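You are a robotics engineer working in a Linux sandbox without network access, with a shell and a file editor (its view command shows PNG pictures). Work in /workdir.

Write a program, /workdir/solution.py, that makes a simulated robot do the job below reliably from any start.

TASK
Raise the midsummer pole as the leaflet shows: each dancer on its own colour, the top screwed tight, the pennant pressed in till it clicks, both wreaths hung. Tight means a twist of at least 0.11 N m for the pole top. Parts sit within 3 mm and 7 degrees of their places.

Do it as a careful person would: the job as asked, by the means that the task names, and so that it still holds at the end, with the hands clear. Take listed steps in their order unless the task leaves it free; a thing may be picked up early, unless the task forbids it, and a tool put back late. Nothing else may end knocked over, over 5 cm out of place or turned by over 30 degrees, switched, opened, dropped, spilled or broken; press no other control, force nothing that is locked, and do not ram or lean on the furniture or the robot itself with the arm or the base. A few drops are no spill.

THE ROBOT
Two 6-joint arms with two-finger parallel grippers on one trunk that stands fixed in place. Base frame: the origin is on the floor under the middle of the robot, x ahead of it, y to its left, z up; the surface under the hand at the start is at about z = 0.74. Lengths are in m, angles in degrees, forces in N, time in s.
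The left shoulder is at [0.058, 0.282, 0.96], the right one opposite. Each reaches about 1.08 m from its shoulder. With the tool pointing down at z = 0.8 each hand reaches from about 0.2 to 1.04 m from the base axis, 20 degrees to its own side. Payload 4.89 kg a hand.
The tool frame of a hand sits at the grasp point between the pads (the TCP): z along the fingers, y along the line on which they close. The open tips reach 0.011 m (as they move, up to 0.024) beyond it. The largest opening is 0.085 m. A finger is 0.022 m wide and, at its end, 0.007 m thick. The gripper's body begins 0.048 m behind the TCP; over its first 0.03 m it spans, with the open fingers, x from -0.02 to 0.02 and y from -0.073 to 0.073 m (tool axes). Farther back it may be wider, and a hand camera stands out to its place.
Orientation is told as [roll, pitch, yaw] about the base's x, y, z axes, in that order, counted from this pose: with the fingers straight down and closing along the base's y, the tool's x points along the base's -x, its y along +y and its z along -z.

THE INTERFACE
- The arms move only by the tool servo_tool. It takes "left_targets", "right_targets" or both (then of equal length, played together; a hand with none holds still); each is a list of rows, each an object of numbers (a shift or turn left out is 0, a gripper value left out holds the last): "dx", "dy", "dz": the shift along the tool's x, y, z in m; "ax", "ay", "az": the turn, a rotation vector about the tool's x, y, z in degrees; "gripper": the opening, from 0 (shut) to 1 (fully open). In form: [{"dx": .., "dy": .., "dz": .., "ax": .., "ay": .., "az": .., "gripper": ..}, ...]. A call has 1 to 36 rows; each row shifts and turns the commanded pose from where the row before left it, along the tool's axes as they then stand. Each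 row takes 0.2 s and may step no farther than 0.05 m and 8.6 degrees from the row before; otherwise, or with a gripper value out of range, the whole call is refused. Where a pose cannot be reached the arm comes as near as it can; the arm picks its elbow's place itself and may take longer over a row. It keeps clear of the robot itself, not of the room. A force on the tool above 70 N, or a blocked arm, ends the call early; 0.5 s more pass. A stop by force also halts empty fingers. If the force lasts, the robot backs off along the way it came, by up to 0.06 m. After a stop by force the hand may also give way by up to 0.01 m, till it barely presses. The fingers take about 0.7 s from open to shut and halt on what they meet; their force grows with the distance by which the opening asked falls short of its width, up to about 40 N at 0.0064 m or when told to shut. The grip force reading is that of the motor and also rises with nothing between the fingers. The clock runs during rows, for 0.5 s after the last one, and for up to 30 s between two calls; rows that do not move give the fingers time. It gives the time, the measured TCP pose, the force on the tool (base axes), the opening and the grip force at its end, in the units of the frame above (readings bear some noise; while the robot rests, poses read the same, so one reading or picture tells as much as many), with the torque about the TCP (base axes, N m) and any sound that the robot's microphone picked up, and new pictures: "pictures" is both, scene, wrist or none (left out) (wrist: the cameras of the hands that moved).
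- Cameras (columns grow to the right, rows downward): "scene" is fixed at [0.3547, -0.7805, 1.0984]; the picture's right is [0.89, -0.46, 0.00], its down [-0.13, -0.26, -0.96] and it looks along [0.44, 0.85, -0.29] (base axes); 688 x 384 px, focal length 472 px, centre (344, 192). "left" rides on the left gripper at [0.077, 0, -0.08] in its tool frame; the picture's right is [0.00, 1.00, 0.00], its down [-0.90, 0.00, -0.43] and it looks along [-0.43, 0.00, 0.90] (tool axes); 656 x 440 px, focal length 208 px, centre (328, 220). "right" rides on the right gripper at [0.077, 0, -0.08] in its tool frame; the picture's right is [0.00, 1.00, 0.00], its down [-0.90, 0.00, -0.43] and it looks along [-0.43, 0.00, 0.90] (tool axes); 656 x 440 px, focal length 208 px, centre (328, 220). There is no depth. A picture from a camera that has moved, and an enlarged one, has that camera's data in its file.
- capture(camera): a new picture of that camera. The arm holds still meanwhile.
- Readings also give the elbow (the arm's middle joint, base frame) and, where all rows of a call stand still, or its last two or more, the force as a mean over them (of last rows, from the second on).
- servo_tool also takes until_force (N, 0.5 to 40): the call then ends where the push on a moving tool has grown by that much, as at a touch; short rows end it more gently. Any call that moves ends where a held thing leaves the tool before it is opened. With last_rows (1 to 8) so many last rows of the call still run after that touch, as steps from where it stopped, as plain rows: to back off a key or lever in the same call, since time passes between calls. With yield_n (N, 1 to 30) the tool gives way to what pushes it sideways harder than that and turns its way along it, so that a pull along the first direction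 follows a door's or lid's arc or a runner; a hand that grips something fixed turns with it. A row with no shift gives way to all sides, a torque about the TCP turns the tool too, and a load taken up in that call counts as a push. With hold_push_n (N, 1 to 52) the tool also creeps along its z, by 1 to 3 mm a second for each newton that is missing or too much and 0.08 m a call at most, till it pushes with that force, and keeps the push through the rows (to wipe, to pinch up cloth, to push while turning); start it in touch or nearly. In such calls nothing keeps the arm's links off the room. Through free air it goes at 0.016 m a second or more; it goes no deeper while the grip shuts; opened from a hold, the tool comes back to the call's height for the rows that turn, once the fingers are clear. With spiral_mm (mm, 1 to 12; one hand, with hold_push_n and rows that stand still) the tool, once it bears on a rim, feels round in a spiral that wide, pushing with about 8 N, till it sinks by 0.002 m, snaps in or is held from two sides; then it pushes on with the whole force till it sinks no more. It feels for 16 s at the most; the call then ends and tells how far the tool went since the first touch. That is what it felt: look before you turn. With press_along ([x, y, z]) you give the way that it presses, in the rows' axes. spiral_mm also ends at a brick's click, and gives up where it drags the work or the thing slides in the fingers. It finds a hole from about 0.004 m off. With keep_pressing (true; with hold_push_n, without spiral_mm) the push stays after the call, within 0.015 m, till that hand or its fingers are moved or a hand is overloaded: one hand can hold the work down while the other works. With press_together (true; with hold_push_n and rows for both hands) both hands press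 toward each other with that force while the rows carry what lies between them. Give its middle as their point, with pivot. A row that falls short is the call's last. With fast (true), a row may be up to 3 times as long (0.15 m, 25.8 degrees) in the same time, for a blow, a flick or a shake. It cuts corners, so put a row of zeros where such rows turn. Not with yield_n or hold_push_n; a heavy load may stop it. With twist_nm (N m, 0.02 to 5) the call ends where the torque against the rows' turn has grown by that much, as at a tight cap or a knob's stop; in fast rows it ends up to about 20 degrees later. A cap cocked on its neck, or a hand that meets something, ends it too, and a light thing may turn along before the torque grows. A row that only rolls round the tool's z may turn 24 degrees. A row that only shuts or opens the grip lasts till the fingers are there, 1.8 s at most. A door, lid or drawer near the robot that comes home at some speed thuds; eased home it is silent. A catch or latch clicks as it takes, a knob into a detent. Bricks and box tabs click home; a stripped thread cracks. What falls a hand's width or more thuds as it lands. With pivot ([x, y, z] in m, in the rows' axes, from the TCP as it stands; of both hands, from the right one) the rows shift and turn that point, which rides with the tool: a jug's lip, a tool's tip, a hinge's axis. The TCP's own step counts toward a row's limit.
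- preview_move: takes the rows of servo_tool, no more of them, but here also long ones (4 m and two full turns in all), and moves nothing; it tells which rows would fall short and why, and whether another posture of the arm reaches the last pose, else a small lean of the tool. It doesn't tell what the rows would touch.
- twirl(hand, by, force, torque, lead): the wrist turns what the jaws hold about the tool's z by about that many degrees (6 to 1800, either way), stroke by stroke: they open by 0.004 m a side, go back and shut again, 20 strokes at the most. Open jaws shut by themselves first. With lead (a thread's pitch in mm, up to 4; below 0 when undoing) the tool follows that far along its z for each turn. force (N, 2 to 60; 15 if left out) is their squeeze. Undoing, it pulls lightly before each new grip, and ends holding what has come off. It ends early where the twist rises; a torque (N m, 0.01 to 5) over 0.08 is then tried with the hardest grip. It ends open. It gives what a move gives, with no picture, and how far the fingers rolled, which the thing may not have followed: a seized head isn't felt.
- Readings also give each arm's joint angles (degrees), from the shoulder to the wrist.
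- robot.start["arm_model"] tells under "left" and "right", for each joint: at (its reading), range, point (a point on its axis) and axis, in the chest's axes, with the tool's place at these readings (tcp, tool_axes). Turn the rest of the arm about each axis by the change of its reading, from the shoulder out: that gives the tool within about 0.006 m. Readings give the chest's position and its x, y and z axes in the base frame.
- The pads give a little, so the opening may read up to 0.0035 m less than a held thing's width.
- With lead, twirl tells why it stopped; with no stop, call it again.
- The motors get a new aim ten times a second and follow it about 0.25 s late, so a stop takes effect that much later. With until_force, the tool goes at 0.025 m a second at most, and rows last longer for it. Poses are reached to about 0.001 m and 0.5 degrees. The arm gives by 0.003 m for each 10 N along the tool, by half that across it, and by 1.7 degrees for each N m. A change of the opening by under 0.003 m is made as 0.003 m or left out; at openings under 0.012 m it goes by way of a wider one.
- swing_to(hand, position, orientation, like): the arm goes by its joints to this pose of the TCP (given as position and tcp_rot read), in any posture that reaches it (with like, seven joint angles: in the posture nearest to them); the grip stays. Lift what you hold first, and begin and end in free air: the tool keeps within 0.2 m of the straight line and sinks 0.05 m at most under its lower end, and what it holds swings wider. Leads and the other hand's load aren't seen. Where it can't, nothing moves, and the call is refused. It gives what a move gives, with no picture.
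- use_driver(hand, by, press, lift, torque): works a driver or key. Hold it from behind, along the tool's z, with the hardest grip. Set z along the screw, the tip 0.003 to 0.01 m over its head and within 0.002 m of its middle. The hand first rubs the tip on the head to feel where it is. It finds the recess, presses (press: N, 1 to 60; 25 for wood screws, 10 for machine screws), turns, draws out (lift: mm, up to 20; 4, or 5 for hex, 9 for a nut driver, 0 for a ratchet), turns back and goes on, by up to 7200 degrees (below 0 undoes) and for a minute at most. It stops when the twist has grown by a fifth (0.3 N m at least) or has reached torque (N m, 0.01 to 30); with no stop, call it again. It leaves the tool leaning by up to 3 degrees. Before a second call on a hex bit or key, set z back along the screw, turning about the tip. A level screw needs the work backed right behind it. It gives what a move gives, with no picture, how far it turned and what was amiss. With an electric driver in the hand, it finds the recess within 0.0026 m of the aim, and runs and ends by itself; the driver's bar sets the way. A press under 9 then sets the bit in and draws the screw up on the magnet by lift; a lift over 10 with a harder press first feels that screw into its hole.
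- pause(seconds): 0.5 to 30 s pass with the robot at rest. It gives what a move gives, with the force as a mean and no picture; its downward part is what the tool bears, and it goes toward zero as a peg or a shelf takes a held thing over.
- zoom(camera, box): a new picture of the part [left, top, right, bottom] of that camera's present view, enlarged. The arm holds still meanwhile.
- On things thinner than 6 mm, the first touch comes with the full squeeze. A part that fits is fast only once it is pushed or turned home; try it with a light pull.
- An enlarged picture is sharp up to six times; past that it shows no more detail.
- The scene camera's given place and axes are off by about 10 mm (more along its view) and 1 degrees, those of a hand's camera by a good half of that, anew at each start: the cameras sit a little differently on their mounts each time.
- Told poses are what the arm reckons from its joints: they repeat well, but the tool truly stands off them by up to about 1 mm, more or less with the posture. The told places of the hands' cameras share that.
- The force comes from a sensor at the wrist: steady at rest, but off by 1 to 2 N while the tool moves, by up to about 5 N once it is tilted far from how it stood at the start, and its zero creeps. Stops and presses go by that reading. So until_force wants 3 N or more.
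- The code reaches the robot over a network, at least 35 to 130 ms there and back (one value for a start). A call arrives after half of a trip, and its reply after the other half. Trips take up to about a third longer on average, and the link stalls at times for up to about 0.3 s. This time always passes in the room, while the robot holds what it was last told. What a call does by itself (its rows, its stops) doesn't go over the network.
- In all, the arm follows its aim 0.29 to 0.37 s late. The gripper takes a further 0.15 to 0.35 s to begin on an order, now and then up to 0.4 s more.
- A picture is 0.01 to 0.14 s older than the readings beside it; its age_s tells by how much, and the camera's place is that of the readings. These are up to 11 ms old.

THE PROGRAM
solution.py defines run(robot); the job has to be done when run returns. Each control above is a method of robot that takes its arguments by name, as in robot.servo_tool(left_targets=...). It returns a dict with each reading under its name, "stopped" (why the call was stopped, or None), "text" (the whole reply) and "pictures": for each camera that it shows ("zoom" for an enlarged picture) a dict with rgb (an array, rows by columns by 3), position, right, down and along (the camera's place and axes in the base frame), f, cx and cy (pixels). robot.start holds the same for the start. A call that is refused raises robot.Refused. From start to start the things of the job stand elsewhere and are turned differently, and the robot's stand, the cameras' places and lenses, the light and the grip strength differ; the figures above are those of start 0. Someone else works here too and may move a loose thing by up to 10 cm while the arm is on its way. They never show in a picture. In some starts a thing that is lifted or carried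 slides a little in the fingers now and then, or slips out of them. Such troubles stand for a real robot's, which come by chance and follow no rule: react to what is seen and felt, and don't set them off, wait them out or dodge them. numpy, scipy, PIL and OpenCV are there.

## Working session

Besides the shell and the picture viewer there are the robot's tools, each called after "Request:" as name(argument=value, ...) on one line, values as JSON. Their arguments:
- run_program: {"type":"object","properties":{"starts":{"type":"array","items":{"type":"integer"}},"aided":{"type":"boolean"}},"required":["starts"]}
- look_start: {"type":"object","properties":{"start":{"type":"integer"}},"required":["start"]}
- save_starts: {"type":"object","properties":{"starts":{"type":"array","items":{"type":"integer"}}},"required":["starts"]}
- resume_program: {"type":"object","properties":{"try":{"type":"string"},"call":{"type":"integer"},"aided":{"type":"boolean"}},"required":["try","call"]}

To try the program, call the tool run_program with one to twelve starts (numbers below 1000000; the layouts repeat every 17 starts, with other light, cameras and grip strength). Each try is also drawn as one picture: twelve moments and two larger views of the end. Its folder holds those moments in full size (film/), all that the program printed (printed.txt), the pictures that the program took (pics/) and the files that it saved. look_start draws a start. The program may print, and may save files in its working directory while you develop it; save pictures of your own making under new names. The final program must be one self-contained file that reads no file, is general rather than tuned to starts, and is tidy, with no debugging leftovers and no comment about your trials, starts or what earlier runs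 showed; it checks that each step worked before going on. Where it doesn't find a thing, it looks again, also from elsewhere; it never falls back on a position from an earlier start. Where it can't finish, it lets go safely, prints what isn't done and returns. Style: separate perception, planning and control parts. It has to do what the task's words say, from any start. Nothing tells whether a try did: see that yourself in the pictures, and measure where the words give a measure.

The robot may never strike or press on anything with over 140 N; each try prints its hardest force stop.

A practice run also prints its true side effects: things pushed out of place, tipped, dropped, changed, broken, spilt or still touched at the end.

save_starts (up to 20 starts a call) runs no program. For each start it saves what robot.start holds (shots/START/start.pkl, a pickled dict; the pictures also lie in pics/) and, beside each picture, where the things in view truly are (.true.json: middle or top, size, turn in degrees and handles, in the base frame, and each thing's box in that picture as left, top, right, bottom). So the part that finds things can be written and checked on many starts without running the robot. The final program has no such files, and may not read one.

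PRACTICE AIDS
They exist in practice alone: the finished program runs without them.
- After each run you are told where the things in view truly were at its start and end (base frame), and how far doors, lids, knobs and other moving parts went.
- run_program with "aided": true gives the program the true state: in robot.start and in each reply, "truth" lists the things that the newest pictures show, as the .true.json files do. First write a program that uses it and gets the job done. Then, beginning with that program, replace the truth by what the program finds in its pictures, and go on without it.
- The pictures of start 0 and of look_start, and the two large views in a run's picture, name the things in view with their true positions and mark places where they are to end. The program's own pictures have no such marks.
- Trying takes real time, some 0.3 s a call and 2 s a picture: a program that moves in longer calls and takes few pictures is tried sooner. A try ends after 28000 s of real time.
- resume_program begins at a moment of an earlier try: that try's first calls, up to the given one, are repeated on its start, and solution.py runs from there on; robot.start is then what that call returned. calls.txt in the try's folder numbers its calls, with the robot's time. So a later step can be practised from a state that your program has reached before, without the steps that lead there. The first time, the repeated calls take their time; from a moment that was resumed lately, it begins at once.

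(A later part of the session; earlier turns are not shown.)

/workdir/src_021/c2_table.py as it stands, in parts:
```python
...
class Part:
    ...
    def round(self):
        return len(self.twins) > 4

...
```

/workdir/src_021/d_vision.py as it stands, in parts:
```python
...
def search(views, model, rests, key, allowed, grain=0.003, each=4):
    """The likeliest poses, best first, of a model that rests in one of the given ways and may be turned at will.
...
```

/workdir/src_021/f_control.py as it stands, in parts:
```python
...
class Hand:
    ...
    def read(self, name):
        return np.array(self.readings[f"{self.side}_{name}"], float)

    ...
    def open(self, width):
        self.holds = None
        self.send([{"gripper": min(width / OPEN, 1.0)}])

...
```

Request:
run_program(starts=[0,2,4,6], aided=true)

```text
start 0: the program ran to its end; ended at 2127 s after 873 calls; force stops 0; side effects: none; picture: runs/021_start0/film.png
truly, at the start (base frame, m): maypole foot middle [0.788, 0.043, 0.756], turned 178.0 degrees; peg dancer middle [0.921, 0.183, 0.766], turned -146.0 degrees; peg dancer middle [0.676, -0.112, 0.766], turned -149.0 degrees; peg dancer middle [0.662, -0.025, 0.766], turned -141.0 degrees; peg dancer middle [0.651, 0.175, 0.766], turned -129.0 degrees; peg dancer middle [0.813, 0.467, 0.766], turned 96.0 degrees; garlanded pole middle [0.81, -0.29, 0.842], turned -90.0 degrees; crossbar middle [0.714, -0.315, 0.746], turned 142.0 degrees; flower wreath middle [0.731, 0.396, 0.747], turned 165.0 degrees; flower wreath middle [0.826, 0.226, 0.747], turned 134.0 degrees; pole top middle [0.804, -0.08, 0.752], turned -138.0 degrees; pennant middle [0.835, -0.206, 0.777], turned 10.0 degrees; address label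 middle [0.785, 0.62, 0.815], turned -90.0 degrees; leaflet middle [1.02, -0.125, 0.873], turned -82.0 degrees; label feeder middle [0.811, 0.62, 0.777], turned -90.0 degrees
truly, at the end (base frame, m): maypole foot middle [0.709, 0.07, 0.756], turned 90.0 degrees; peg dancer middle [0.656, 0.07, 0.788], turned -144.0 degrees; peg dancer middle [0.693, 0.019, 0.788], turned -148.0 degrees; peg dancer middle [0.752, 0.039, 0.788], turned 1.0 degrees; peg dancer middle [0.751, 0.101, 0.788], turned -129.0 degrees; peg dancer middle [0.692, 0.12, 0.788], turned 73.0 degrees; garlanded pole middle [0.709, 0.07, 0.84], turned -93.0 degrees; crossbar middle [0.709, 0.07, 0.918], turned 89.0 degrees; flower wreath middle [0.659, 0.476, 0.747], turned -90.0 degrees; flower wreath middle [0.826, 0.226, 0.747], turned 134.0 degrees; pole top middle [0.709, 0.07, 0.951], turned 135.0 degrees; pennant middle [0.718, -0.175, 0.742], turned 118.0 degrees; address label middle [0.785, 0.62, 0.815], turned -90.0 degrees
truly, parts that move: green mailer right inner wall turns from 90 (shut) to 0 (open) degrees: 0 at the start, 0 to 0 on the way, 0 at the end; green mailer right wall top turns from 90 (shut) to 0 (open) degrees: 0 at the start, 0 to 0 on the way, 0 at the end
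drops ['purple', 'yellow', 'crossbar', 'pennant', 'left']
Mishap: the yellow dancer slipped out of the fingers
Mishap: the purple dancer slipped out of the fingers
Mishap: the purple dancer slipped out of the fingers
Mishap: the purple dancer slipped out of the fingers
Mishap: the left wreath slipped out of the fingers
Mishap: the fingers met something on their way
Mishap: the crossbar slipped out of the fingers
Mishap: the crossbar slipped out of the fingers
Mishap: the crossbar slipped out of the fingers
Mishap: the pennant slipped out of the fingers
Mishap: no hand can bring the pennant to its place
Mishap: no hand can bring the pennant to its place
Mishap: no hand can bring the pennant to its place
Mishap: no hand can bring the pennant to its place
Not done: fitting the pennant, fitting the left wreath, fitting the right wreath, pressing the pennant home
at ['150', '185', '217', '252', '381', '432', '466', '499', '528', '672']
sim 2127 cpu 487 calls 874

start 2: the program ran to its end; ended at 532 s after 203 calls; force stops 0; side effects: maypole blue on the floor; picture: runs/021_start2/film.png
truly, at the start (base frame, m): maypole foot middle [0.881, 0.104, 0.756], turned 149.0 degrees; peg dancer middle [0.917, 0.302, 0.766], turned 43.0 degrees; peg dancer middle [0.665, 0.475, 0.766], turned -153.0 degrees; peg dancer middle [0.764, 0.244, 0.766], turned 74.0 degrees; peg dancer middle [0.877, 0.38, 0.766], turned -81.0 degrees; peg dancer middle [0.714, 0.253, 0.766], turned -20.0 degrees; garlanded pole middle [0.81, -0.24, 0.842], turned -90.0 degrees; crossbar middle [0.708, -0.186, 0.746], turned -53.0 degrees; flower wreath middle [0.668, 0.392, 0.747], turned 33.0 degrees; flower wreath middle [0.793, 0.337, 0.747], turned -115.0 degrees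; pole top middle [0.669, 0.065, 0.752], turned 2.0 degrees; pennant middle [0.835, -0.156, 0.777], turned 10.0 degrees
truly, at the end (base frame, m): maypole foot middle [0.74, -0.03, 0.756], turned 90.0 degrees; peg dancer middle [0.917, 0.302, 0.766], turned 43.0 degrees; peg dancer middle [0.061, -0.301, 0.011], turned -33.0 degrees; peg dancer middle [0.782, -0.061, 0.788], turned 69.0 degrees; peg dancer middle [0.877, 0.38, 0.766], turned -81.0 degrees; peg dancer middle [0.723, 0.02, 0.788], turned -20.0 degrees; garlanded pole middle [0.81, -0.24, 0.842], turned -90.0 degrees; crossbar middle [0.708, -0.186, 0.746], turned -53.0 degrees; flower wreath middle [0.668, 0.392, 0.747], turned 33.0 degrees; flower wreath middle [0.793, 0.337, 0.747], turned -115.0 degrees; pole top middle [0.669, 0.065, 0.752], turned 2.0 degrees; pennant middle [0.835, -0.156, 0.777], turned 10.0 degrees
truly, parts that move: green mailer right inner wall turns from 90 (shut) to 0 (open) degrees: 0 at the start, 0 to 0 on the way, 0 at the end; green mailer right wall top turns from 90 (shut) to 0 (open) degrees: 0 at the start, 0 to 0 on the way, 0 at the end
drops ['blue', 'top', 'pennant', 'right']
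Mishap: the blue dancer slipped out of the fingers
Mishap: the blue dancer is not where it seemed to be
nt call last):
  File "solution.py", line 2750, in run
    try: _run(_Rec(robot))
         ~~~~^^^^^^^^^^^^^
  File "solution.py", line 2634, in run
    Job(robot).carry_out()
    ~~~~~~~~~~~~~~~~~~~~^^
  File "solution.py", line 2620, in carry_out
    self.take_stock()
    ~~~~~~~~~~~~~~~^^
  File "solution.py", line 2766, in _s_stock
    if 'nowhere' in str(e): raise RuntimeError(str(e))
                            ^^^^^^^^^^^^^^^^^^^^^^^^^^
RuntimeError: the blue dancer is nowhere to be seen

at ['116', '161', '204']
sim 532 cpu 176 calls 204

start 4: the program ran to its end; ended at 1118 s after 501 calls; force stops 0; side effects: none; picture: runs/021_start4/film.png
truly, at the start (base frame, m): maypole foot middle [0.9, -0.036, 0.756], turned 128.0 degrees; peg dancer middle [0.792, -0.198, 0.766], turned 117.0 degrees; peg dancer middle [0.813, 0.112, 0.766], turned -83.0 degrees; peg dancer middle [0.75, 0.003, 0.766], turned 134.0 degrees; peg dancer middle [0.726, -0.13, 0.766], turned 4.0 degrees; peg dancer middle [0.791, 0.213, 0.766], turned -37.0 degrees; garlanded pole middle [0.81, -0.34, 0.842], turned -90.0 degrees; crossbar middle [0.697, -0.255, 0.746], turned -97.0 degrees; flower wreath middle [0.965, 0.239, 0.747], turned -94.0 degrees; flower wreath middle [0.67, 0.008, 0.747], turned -94.0 degrees; pole top middle [0.877, -0.377, 0.752], turned 46.0 degrees; pennant middle [0.835, -0.256, 0.777], turned 10.0 degrees
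truly, at the end (base frame, m): maypole foot middle [0.781, -0.051, 0.756], turned 90.0 degrees; peg dancer middle [0.728, -0.051, 0.788], turned 138.0 degrees; peg dancer middle [0.765, -0.101, 0.788], turned -83.0 degrees; peg dancer middle [0.824, -0.081, 0.788], turned 130.0 degrees; peg dancer middle [0.824, -0.019, 0.788], turned 3.0 degrees; peg dancer middle [0.765, 0.0, 0.788], turned 118.0 degrees; garlanded pole middle [0.81, -0.34, 0.842], turned -90.0 degrees; crossbar middle [0.697, -0.255, 0.746], turned -97.0 degrees; flower wreath middle [0.897, 0.181, 0.747], turned -126.0 degrees; flower wreath middle [0.67, 0.008, 0.747], turned -94.0 degrees; pole top middle [0.877, -0.377, 0.752], turned 46.0 degrees; pennant middle [0.835, -0.256, 0.777], turned 10.0 degrees; address label middle [0.785, 0.57, 0.815], turned -90.0 degrees
truly, parts that move: green mailer right inner wall turns from 90 (shut) to 0 (open) degrees: 0 at the start, 0 to 0 on the way, 0 at the end
drops ['purple', 'red', 'pole', 'crossbar', 'top', 'pennant', 'left', 'right']
Mishap: the red dancer slipped out of the fingers
Mishap: the purple dancer slipped out of the fingers
Mishap: the left wreath slipped out of the fingers
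Mishap: the left arm finds no free way
Mishap: the left arm finds no free way
Mishap: the left arm finds no free way
Mishap: the left arm finds no free way
Mishap: the left arm finds no free way
Mishap: the left arm finds no free way
Mishap: the left arm finds no free way
Mishap: the left arm finds no free way
Mishap: the left arm finds no free way
Mishap: the left arm finds no free way
Mishap: the left arm finds no free way
Not done: fitting the pole, fitting the crossbar, fitting the top, fitting the pennant, fitting the left wreath, fitting the right wreath, tightening the top, pressing the pennant home
at ['135', '197', '297', '317', '335', '353', '372', '394', '414', '432', '451', '468', '484', '501']
sim 1118 cpu 203 calls 502

start 6: the program ran to its end; ended at 1786 s after 772 calls; force stops 0; side effects: none; picture: runs/021_start6/film.png
truly, at the start (base frame, m): maypole foot middle [0.903, 0.016, 0.756], turned 21.0 degrees; peg dancer middle [0.666, -0.028, 0.766], turned -61.0 degrees; peg dancer middle [0.654, 0.19, 0.766], turned -23.0 degrees; peg dancer middle [0.872, 0.461, 0.766], turned -155.0 degrees; peg dancer middle [0.766, 0.269, 0.766], turned 174.0 degrees; peg dancer middle [0.678, 0.363, 0.766], turned -86.0 degrees; garlanded pole middle [0.81, -0.19, 0.842], turned -90.0 degrees; crossbar middle [0.776, 0.167, 0.746], turned 162.0 degrees; flower wreath middle [0.66, 0.271, 0.747], turned 122.0 degrees; flower wreath middle [0.957, 0.262, 0.747], turned 169.0 degrees; pole top middle [0.882, -0.222, 0.752], turned 56.0 degrees; pennant middle [0.835, -0.106, 0.777], turned 10.0 degrees
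truly, at the end (base frame, m): maypole foot middle [0.711, 0.071, 0.756], turned 85.0 degrees; peg dancer middle [0.659, 0.075, 0.788], turned -10.0 degrees; peg dancer middle [0.691, 0.022, 0.788], turned -28.0 degrees; peg dancer middle [0.751, 0.036, 0.788], turned -159.0 degrees; peg dancer middle [0.757, 0.098, 0.788], turned 153.0 degrees; peg dancer middle [0.698, 0.123, 0.788], turned -135.0 degrees; garlanded pole middle [0.711, 0.071, 0.84], turned -98.0 degrees; crossbar middle [0.711, 0.071, 0.918], turned 82.0 degrees; flower wreath middle [0.657, 0.275, 0.747], turned 136.0 degrees; flower wreath middle [0.957, 0.262, 0.747], turned 169.0 degrees; pole top middle [0.711, 0.071, 0.951], turned 149.0 degrees; pennant middle [0.734, -0.217, 0.742], turned -117.0 degrees
truly, parts that move: green mailer right inner wall turns from 90 (shut) to 0 (open) degrees: 0 at the start, 0 to 0 on the way, 0 at the end
drops ['purple', 'white', 'crossbar', 'top', 'pennant']
Mishap: the white dancer slipped out of the fingers
Mishap: the purple dancer slipped out of the fingers
Mishap: the crossbar slipped out of the fingers
Mishap: the top slipped out of the fingers
Mishap: the pennant slipped out of the fingers
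Mishap: no hand can bring the pennant to its place
Mishap: no hand can bring the pennant to its place
Mishap: no hand can bring the pennant to its place
Mishap: no hand can bring the pennant to its place
Mishap: no hand can bring the pennant to its place
Mishap: no hand can bring the pennant to its place
Mishap: no hand can bring the pennant to its place
Mishap: no hand can bring the pennant to its place
Mishap: no hand can bring the pennant to its place
Not done: fitting the pennant, fitting the left wreath, fitting the right wreath, pressing the pennant home
at ['74', '109', '309', '368', '488']
sim 1786 cpu 496 calls 773
```

```bash
cd /workdir; for s in 0 2 4 6; do echo "== $s"; grep "DROP\|MISHAP\| = \|tumbled" runs/021_start$s/trace.txt | grep -v "no free way" | cut -c1-150 | sed 's/   */ /g'; done
```

```text
== 0
 147 357.4 DROP yellow dancer [752.6 -18.6 864.1]
 150 364.2 MISHAP the yellow dancer slipped out of the fingers
 164 385.4 = far yellow dancer off [0.1 0.0 -0.7] tilt 92 true 94
 172 413.2 = close yellow dancer off [0.1 -0.5 -0.8] tilt 92 true 94
 182 453.7 DROP purple dancer [690.2 141.9 865.1]
 185 460.8 MISHAP the purple dancer slipped out of the fingers
 201 486.4 = far purple dancer off [0.6 0.5 -0.7] tilt 92 true 94
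 207 508.8 = close purple dancer off [0.3 0.4 -0.8] tilt 92 true 94
 217 538.2 MISHAP the purple dancer slipped out of the fingers
 236 567.0 = far purple dancer off [1.2 -0.5 -0.7] tilt 92 true 94
 243 591.2 = close purple dancer off [0.3 -0.1 -0.8] tilt 92 true 94
 252 616.4 MISHAP the purple dancer slipped out of the fingers
 267 641.7 = far purple dancer off [0.4 -0.8 -0.7] tilt 92 true 94
 273 665.1 = close purple dancer off [-0.1 -0.3 -0.8] tilt 92 true 94
 378 920.2 DROP left wreath [724.9 368.1 856.0]
 381 926.7 MISHAP the left wreath slipped out of the fingers
 398 953.0 = far left wreath off [-1.0 -0.0 -1.1] tilt 86 true 86
 404 973.5 = close left wreath off [-0.8 0.2 -1.0] tilt 86 true 86
 432 1036.3 MISHAP the fingers met something on their way
 448 1060.9 = far crossbar off [-0.4 -1.2 -0.8] tilt 0 true 0
 456 1086.3 = close crossbar off [-0.2 -0.6 -0.8] tilt 0 true 0
 463 1104.6 DROP crossbar [710.1 -248.7 986.9]
 466 1112.8 MISHAP the crossbar slipped out of the fingers
 481 1135.5 = far crossbar off [0.2 -0.5 -0.8] tilt 0 true 0
 489 1159.9 = close crossbar off [0.4 -0.5 -0.8] tilt 0 true 0
 499 1182.2 MISHAP the crossbar slipped out of the fingers
 513 1203.6 = far crossbar off [-0.0 -0.5 -0.8] tilt 0 true 0
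 520 1226.8 = close crossbar off [0.3 -0.1 -0.8] tilt 0 true 0
 528 1243.8 MISHAP the crossbar slipped out of the fingers
 541 1265.0 = far crossbar off [-0.0 -0.1 -0.8] tilt 0 true 0
 548 1288.2 = close crossbar off [0.2 -0.4 -0.8] tilt 0 true 0
 669 1560.8 DROP pennant [723.6 -185.5 1027.2]
 672 1568.7 MISHAP the pennant slipped out of the fingers
 687 1591.3 ~ tumbled white dancer 4 None cpu 13
 687 1591.3 = far white dancer off [202.0 -297.2 -22.7] tilt 0 true 0
 687 1591.3 = far pennant off [-1.3 -1.6 -0.2] tilt 89 true 90
 695 1635.6 = close pennant off [-1.0 -1.2 -0.2] tilt 89 true 90
 718 1684.4 ~ tumbled white dancer 4 None cpu 13
 718 1684.4 = far pennant off [-0.9 -1.2 -0.2] tilt 89 true 90
 726 1728.9 = close pennant off [-0.9 -1.1 -0.2] tilt 89 true 90
 751 1780.4 = far pennant off [-0.8 -1.5 -0.2] tilt 89 true 90
 760 1810.7 = close pennant off [-0.9 -1.3 -0.2] tilt 89 true 90
 786 1863.1 ~ tumbled white dancer 4 None cpu 13
 786 1863.1 = far pennant off [-0.3 -1.3 -0.2] tilt 89 true 90
 794 1907.9 = close pennant off [-0.7 -1.5 -0.3] tilt 89 true 90
 819 1957.5 ~ tumbled white dancer 4 None cpu 13
 819 1957.5 = far white dancer off [200.5 -292.9 -22.7] tilt 0 true 0
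 819 1957.5 = far pennant off [-1.4 -0.0 -0.2] tilt 89 true 90
 827 2002.2 = close pennant off [-0.6 -1.7 -0.3] tilt 89 true 90
 841 2027.0 ~ tumbled white dancer 4 None cpu 13
 841 2027.0 = far white dancer off [199.8 -290.0 -22.7] tilt 0 true 0
 856 2071.5 ~ tumbled white dancer 4 None cpu 13
== 2
 113 290.4 DROP blue dancer [698.9 177.8 885.4]
 116 298.1 MISHAP the blue dancer slipped out of the fingers
 133 324.9 ~ tumbled blue dancer 4 None cpu 10
 154 377.4 ~ tumbled blue dancer 9 sup 0.19 sc 0.64 at [1076.5 316.8 761.5] zz 0.37 cpu 17
 154 377.4 = far blue dancer off [159.5 14.8 -4.5] tilt 68 true 0
 161 412.5 ~ tumbled blue dancer 3 None cpu 6
 161 412.5 MISHAP the blue dancer is not where it seemed to be
 178 448.8 ~ tumbled blue dancer 4 None cpu 2
 196 488.0 ~ tumbled blue dancer 9 None cpu 22
 204 531.9 ~ tumbled blue dancer 3 None cpu 8
 204 531.9 MISHAP the blue dancer is nowhere to be seen
 try: out = f(self, *a, **k)
== 4
 132 345.0 DROP red dancer [728.9 -133.4 864.3]
 135 352.8 MISHAP the red dancer slipped out of the fingers
 152 377.6 = far red dancer off [0.5 0.9 -0.5] tilt 0 true 0
 160 403.3 = close red dancer off [0.5 0.4 -0.5] tilt 0 true 0
 194 471.0 DROP purple dancer [767.7 52.2 864.6]
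 197 477.9 MISHAP the purple dancer slipped out of the fingers
 214 505.9 = far purple dancer off [-0.3 0.6 -0.5] tilt 92 true 94
 221 528.0 = close purple dancer off [-0.1 -0.1 -0.5] tilt 92 true 94
 294 685.0 DROP left wreath [814.8 162.1 858.2]
 297 692.1 MISHAP the left wreath slipped out of the fingers
 315 720.8 = far left wreath off [0.7 0.4 -0.8] tilt 86 true 86
== 6
 71 216.3 DROP white dancer [762.4 219.0 862.8]
 74 222.6 MISHAP the white dancer slipped out of the fingers
 92 250.2 = far white dancer off [0.9 0.1 -1.0] tilt 0 true 0
 99 272.8 = close white dancer off [0.1 0.5 -1.1] tilt 0 true 0
 106 290.9 DROP purple dancer [691.8 172.4 863.7]
 109 297.5 MISHAP the purple dancer slipped out of the fingers
 126 324.1 = far purple dancer off [0.3 0.7 -1.0] tilt 92 true 94
 134 349.9 = close purple dancer off [0.3 0.4 -1.0] tilt 92 true 94
 306 704.3 DROP crossbar [711.3 157.7 986.6]
 309 713.1 MISHAP the crossbar slipped out of the fingers
 326 739.8 ~ tumbled crossbar 4 sup 0.84 sc 0.95 at [724.4 173.5 761.6] zz 0.97 cpu 78
 326 739.8 = far crossbar off [0.4 0.5 -0.4] tilt 14 true 13
 332 782.3 ~ tumbled crossbar 3 sup 0.86 sc 0.91 at [724.3 173.7 760.8] zz 0.97 cpu 71
 332 782.3 = close crossbar off [0.3 0.7 -1.2] tilt 13 true 13
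 365 875.6 DROP top [696.5 -142.1 974.5]
 368 885.3 MISHAP the top slipped out of the fingers
 382 906.2 = far top off [0.4 0.1 -0.8] tilt 0 true 0
 390 933.8 = close top off [0.1 0.2 -0.8] tilt 0 true 0
 485 1141.0 DROP pennant [711.7 22.3 1050.2]
 488 1149.9 MISHAP the pennant slipped out of the fingers
 504 1173.2 = far pennant off [1.1 -1.3 -0.5] tilt 89 true 90
 512 1202.9 = close pennant off [1.8 -0.1 -0.5] tilt 89 true 90
 536 1250.2 = far pennant off [1.4 -1.3 -0.5] tilt 89 true 90
 544 1279.7 = close pennant off [1.9 -0.3 -0.5] tilt 89 true 90
 571 1330.2 = far pennant off [1.1 -1.0 -0.5] tilt 89 true 90
 579 1360.6 = close pennant off [1.4 -0.3 -0.5] tilt 89 true 90
 607 1413.6 = far pennant off [1.0 -0.7 -0.5] tilt 89 true 90
 615 1443.6 = close pennant off [1.8 0.1 -0.5] tilt 89 true 90
 643 1495.7 = far pennant off [1.3 -1.0 -0.5] tilt 89 true 90
 651 1526.3 ~ tumbled pennant 3 sup 0.59 sc 0.94 at [735.8 -217.2 741.1] zz 0.03 cpu 24
 651 1526.3 = close pennant off [1.8 -0.2 -0.5] tilt 89 true 90
```

```bash
cd /workdir; awk '($1>=207 && $1<=217) || ($1>=243 && $1<=252) || ($1>=420 && $1<=433) || ($1>=489 && $1<=499) || ($1>=520 && $1<=528)' runs/021_start0/trace.txt | grep -v "survey\|lean 16" | cut -c1-170 | sed 's/   */ /g'; awk '($1>=315 && $1<=318)' runs/021_start4/trace.txt | cut -c1-170| sed 's/   */ /g'
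```

```text
 207 508.8 ~ find purple dancer sup 0.99 sc 0.96 at [716.3 225.4 750.2] yaw 174 zz -0.04
 207 508.8 = close purple dancer off [0.3 0.4 -0.8] tilt 92 true 94
 207 508.8 set_aside purple dancer carry(4.9 left w23 c1.0 tilt90 sp16 goal[699 294 751])
 207 508.8 grasp left purple dancer carry(4.9 left w23 c1.0 tilt90 sp16 goal[699 294 751])
 208 519.9 travel left [708.7 226.2 815.7] -> lean 2 roll 1
 209 521.4 look_again left purple dancer
 210 521.4 ~ level purple dancer sup 0.74/0.75 sc 0.97 at [690.5 228.1 751.2] d [0.1 0.0 0.0] [0.0 0.1 0.3]
 212 527.0 feel [-1.9 0.2 -50.0] 5 -> 0 at[707.2 227.5 766.4] F[-0.1 -0.5 0.6] M[0.07 0.00 0.03] w38.9
 213 528.5 shut -> at[708.3 227.1 766.6] F[-0.1 -0.4 0.7] M[0.10 -0.03 0.02] w22.3
 213 528.5 lift left purple dancer 
 214 530.9 feel [0.0 0.0 30.0] 12 -> 0 at[707.9 227.1 796.4] F[0.3 -0.4 0.1] M[0.05 0.06 -0.01] w22.3
 214 530.9 set_down left [699.4 293.8 751.2]
 215 534.8 !! ['stopped in row 17 (left hand): the held thing left the tool; the commanded pose is now the measured one']
 217 538.2 MISHAP the purple dancer slipped out of the fingers
 217 538.2 empty_hands
 217 538.2 take_stock
 243 591.2 ~ find purple dancer sup 0.96 sc 0.95 at [762.3 200.9 750.2] yaw 115 zz -0.04
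 243 591.2 = close purple dancer off [0.3 -0.1 -0.8] tilt 92 true 94
 243 591.2 set_aside purple dancer carry(5.7 left w52 c2.0 tilt93 sp16 goal[699 294 751])
 243 591.2 grasp left purple dancer carry(5.7 left w52 c2.0 tilt93 sp16 goal[699 294 751])
 244 602.6 travel left [761.9 201.8 811.7] -> lean 1 roll -32
 245 604.4 look_again left purple dancer
 246 604.4 ~ level purple dancer sup 0.97/0.97 sc 0.97 at [751.8 224.8 751.1] d [0.5 0.3 -0.0] [0.1 0.1 -1.1]
 248 609.9 feel [0.3 -0.6 -50.0] 5 -> 0 at[761.8 201.2 762.3] F[-0.2 -0.1 0.1] M[0.02 -0.01 0.01] w68.4
 249 611.9 shut -> at[761.8 201.3 762.3] F[0.2 -0.3 0.0] M[0.04 0.03 0.02] w52.8
 249 611.9 lift left purple dancer 
 250 614.0 !! ['stopped in row 8 (left hand): the held thing left the tool; the commanded pose is now the measured one']
 250 614.0 feel [0.0 0.0 30.0] 12 -> 1 at[762.1 201.3 790.0] F[-0.1 -0.4 0.0] M[0.07 0.01 -0.01] w37.9
 252 616.4 MISHAP the purple dancer slipped out of the fingers
 252 616.4 empty_hands
 252 616.4 take_stock
 420 1011.8 ~ level foot sup 1.00/1.00 sc 0.98 at [709.0 69.3 739.3] d [0.0 -0.1 0.1] [-0.0 -0.1 0.0]
 422 1015.5 trim [708.8 69.7 915.5] -> err[0.2 -0.0 0.1] 0.3
 423 1018.9 feel [0.0 -0.0 -25.5] 4 0.002 -> 1 at[709.1 69.7 894.8] F[0.1 0.2 1.6] M[-0.02 0.04 -0.01] w20.4
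 426 1023.4 ~ level foot sup 0.87/0.87 sc 0.94 at [708.9 69.3 739.4] d [-0.1 -0.1 0.0] [0.0 0.0 -0.0]
 427 1023.4 ~ keyed pole sup 0.93/0.90 sc 0.95 at [709.4 69.5 743.9] d [0.5 0.2 -0.0] [0.1 -0.1 0.0]
 427 1023.4 fit_in crossbar carry(0.6 right w20 c0.0 tilt0 sp16 goal[709 69 911])
 427 1023.4 grasp right crossbar carry(0.6 right w20 c0.0 tilt0 sp16 goal[709 69 911])
 428 1029.9 travel right [714.0 -315.3 815.6] -> lean 0 roll 35
 429 1031.2 look_again right crossbar
 430 1031.2 ~ level crossbar sup 0.95/0.90 sc 0.96 at [713.9 -315.3 739.3] d [-0.0 -0.1 0.0] [-0.0 -0.0 0.0]
 432 1036.3 feel [0.0 -0.0 -50.0] 5 -> 1 at[713.1 -315.6 769.1] F[0.4 0.6 1.7] M[-0.06 0.05 0.02] w36.0
 432 1036.3 MISHAP the fingers met something on their way
 432 1036.3 empty_hands
 489 1159.9 ~ find crossbar sup 1.00 sc 0.97 at [711.4 -324.5 745.2] yaw 90 zz 1.00
 489 1159.9 = close crossbar off [0.4 -0.5 -0.8] tilt 0 true 0
 489 1159.9 fit_in crossbar carry(2.0 right w20 c0.0 tilt0 sp16 goal[710 70 911])
 489 1159.9 grasp right crossbar carry(2.0 right w20 c0.0 tilt0 sp16 goal[710 70 911])
 490 1166.2 travel right [711.4 -324.5 815.5] -> lean 0 roll -94
 491 1167.5 look_again right crossbar
 492 1167.5 ~ level crossbar sup 0.95/0.91 sc 0.96 at [711.4 -324.2 739.2] d [0.0 0.2 -0.0] [0.0 -0.0 0.0]
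 494 1172.3 feel [0.0 0.0 -50.0] 5 -> 0 at[711.3 -323.5 765.8] F[-0.1 0.5 1.2] M[-0.08 0.00 0.00] w36.0
 495 1173.7 shut -> at[711.3 -323.5 765.6] F[0.1 0.5 1.2] M[-0.08 0.02 0.00] w19.9
 495 1173.7 lift right crossbar 
 496 1176.4 feel [0.0 0.0 40.0] 12 -> 0 at[711.1 -323.5 806.0] F[-0.2 0.0 -0.6] M[0.00 -0.02 -0.03] w19.9
 496 1176.4 insert right [709.8 69.6 937.5]
 497 1178.8 !! ['heard: thud', 'stopped in row 8 (right hand): the held thing left the tool; the commanded pose is now the measured one']
 499 1182.2 MISHAP the crossbar slipped out of the fingers
 499 1182.2 empty_hands
 499 1182.2 take_stock
 520 1226.8 ~ find crossbar sup 1.00 sc 0.97 at [711.3 -324.1 745.2] yaw -90 zz 1.00
 520 1226.8 = close crossbar off [0.3 -0.1 -0.8] tilt 0 true 0
 520 1226.8 fit_in crossbar carry(2.0 right w20 c0.0 tilt0 sp16 goal[710 70 911])
 520 1226.8 grasp right crossbar carry(2.0 right w20 c0.0 tilt0 sp16 goal[710 70 911])
 521 1233.0 travel right [711.3 -324.1 815.5] -> lean 0 roll -93
 522 1234.3 look_again right crossbar
 523 1234.3 ~ level crossbar sup 0.92/0.83 sc 0.96 at [711.2 -323.7 739.2] d [-0.1 0.4 0.0] [0.1 -0.0 0.1]
 525 1239.2 feel [0.0 0.0 -50.0] 5 -> 0 at[711.0 -324.1 765.5] F[0.1 0.5 0.8] M[-0.07 0.03 0.02] w36.0
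 526 1240.7 shut -> at[711.0 -324.1 765.4] F[0.3 0.4 0.6] M[-0.06 0.07 0.00] w19.9
 526 1240.7 lift right crossbar 
 527 1242.3 !! ['stopped in row 6 (right hand): the held thing left the tool; the commanded pose is now the measured one']
 528 1243.8 MISHAP the crossbar slipped out of the fingers
 528 1243.8 empty_hands
 528 1243.8 take_stock
 315 720.8 forget_moved 
 315 720.8 ~ find foot sup 0.59 sc 0.88 at [781.9 -49.6 755.6] yaw 90 zz 1.00
 315 720.8 seek 
 315 720.8 ~ find left wreath sup 0.74 sc 0.91 at [897.7 181.4 746.2] yaw 54 zz 0.07
 315 720.8 = far left wreath off [0.7 0.4 -0.8] tilt 86 true 86
 315 720.8 make_sure left wreath
 315 720.8 inspect left wreath [897.7 181.4 746.2] 0.071
 316 732.7 travel left [897.8 180.7 865.4] -> lean 15 roll 78
 317 732.7 MISHAP the left arm finds no free way
 317 732.7 empty_hands
 317 732.7 take_stock
 317 732.7 survey 
```

```bash
cd /workdir; cat > dropstat.py <<'E'
import glob,re,sys,numpy as np
for f in sorted(glob.glob('runs/02*/trace.txt')):
    L=open(f).read().split('\n')
    for i,l in enumerate(L):
        m=re.search(r'DROP (.*) \[(.*)\]',l)
        if m:
            p=np.array(m[2].split(),float); r=None
            for k in L[i:i+40]:
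                q=re.search(r'~ (?:find|tumbled) '+m[1]+r'.* at \[(.*?)\].*zz (\S+)',k)
                if q: r=np.array(q[1].split(),float); zz=q[2]
                if re.search('make_sure|fit_in|set_aside|free_up',k): break
            print(f.split('/')[1][:3]+'_'+f.split('/')[1][9:],'%-14s'%m[1],p.round().astype(int),'->',None if r is None else ((r-p)[:2].round().astype(int),'%.0f'%np.hypot(*(r-p)[:2]),zz))
E
python dropstat.py
```

```text
020_1 blue dancer    [725 201 866] -> (array([ 20, 125]), '127', '-0.04')
020_1 yellow dancer  [807 205 864] -> (array([58, 44]), '73', '1.00')
020_1 red dancer     [743 102 865] -> (array([-15,  92]), '93', '-0.04')
020_1 pole           [ 720 -113  983] -> None
020_3 blue dancer    [749 -98 861] -> (array([-97,  18]), '99', '-0.04')
020_3 red dancer     [781  16 862] -> (array([-121,  137]), '183', '-0.04')
020_3 yellow dancer  [871 150 883] -> (array([-9, 51]), '52', '-0.03')
020_3 purple dancer  [774  16 862] -> (array([  9, -12]), '15', '-0.06')
020_5 purple dancer  [845 130 866] -> (array([26, 39]), '47', '1.00')
020_5 white dancer   [683 211 866] -> (array([118,  22]), '120', '-0.04')
020_5 red dancer     [883 270 865] -> (array([30, 66]), '72', '1.00')
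020_5 pole           [ 722 -136  983] -> (array([12, 45]), '46', '-0.01')
020_5 pennant        [ 731 -189 1032] -> (array([ -9, -24]), '26', '0.02')
020_7 yellow dancer  [675  72 860] -> (array([ 1, 13]), '13', '1.00')
020_7 white dancer   [697 -41 865] -> (array([ 71, 312]), '320', '-0.04')
021_0 yellow dancer  [753 -19 864] -> (array([-18,   5]), '19', '-0.04')
021_0 purple dancer  [690 142 865] -> (array([26, 84]), '88', '-0.04')
021_0 left wreath    [725 368 856] -> (array([-67, 108]), '127', '0.07')
021_0 crossbar       [ 710 -249  987] -> (array([  1, -76]), '76', '1.00')
021_0 pennant        [ 724 -186 1027] -> (array([-11, -73]), '74', '0.02')
021_2 blue dancer    [699 178 885] -> (array([378, 139]), '402', '0.37')
021_4 red dancer     [ 729 -133  864] -> (array([  1, -45]), '45', '1.00')
021_4 purple dancer  [768  52 865] -> (array([ -3, 130]), '130', '-0.04')
021_4 left wreath    [815 162 858] -> (array([83, 19]), '85', '0.07')
021_6 white dancer   [762 219 863] -> (array([ 2, 18]), '18', '1.00')
021_6 purple dancer  [692 172 864] -> (array([44, 85]), '96', '-0.03')
021_6 crossbar       [711 158 987] -> (array([13, 16]), '21', '0.97')
021_6 top            [ 696 -142  974] -> (array([ 16, -41]), '44', '1.00')
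021_6 pennant        [ 712   22 1050] -> (array([  40, -259]), '262', '0.02')
```

```bash
cd /workdir; ls; wc -l src/*; cat build.sh
```

```text
build.sh
dev.py
dev_tail.py
dropstat.py
ds.py
ed.py
kin.py
lv.py
mock.py
mont.py
pd.py
pd2.py
pf.py
pics
pl.py
runs
shots
solution.py
src
src_015
src_017
src_018
src_019
src_021
start0
stress_tail.py
t1.py
t10.py
t11.py
t12.py
t13.py
t14.py
t15.py
t16.py
t17.py
t18.py
t19.py
t2.py
t20.py
t21.py
t21b.py
t21c.py
t22.py
t23.py
t24.py
t25.py
t26.py
t27.py
t28.py
t29.py
t3.py
t30.py
t31.py
t32.py
t33.py
t34.py
t35.py
t36.py
t37.py
t38.py
t4.py
t5.py
t6.py
t7.py
t8.py
t9.py
tmp
tp.py
tq.py
truth.py
vf.py
x1.py
x2.py
xb.sh
xlib.py
xsee.py
    61 src/a2_arm.py
   112 src/a_geometry.py
    98 src/b_mesh.py
   211 src/c2_table.py
   117 src/c_parts.py
   251 src/d2_sight.py
   391 src/d_vision.py
   568 src/e_plan.py
   153 src/f_control.py
   672 src/g_job.py
  2634 total
#!/bin/bash
# build.sh [dev|stress]: concatenates the sources into solution.py
cd /workdir
cat src/a_geometry.py src/a2_arm.py src/b_mesh.py src/c_parts.py src/c2_table.py src/d_vision.py src/d2_sight.py src/e_plan.py src/f_control.py src/g_job.py > solution.py
[ -n "$1" ] && cat dev_tail.py >> solution.py
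[ "$1" = stress ] && cat stress_tail.py >> solution.py
python -c "import solution" && (python -m pyflakes solution.py 2>/dev/null | head; true)
```

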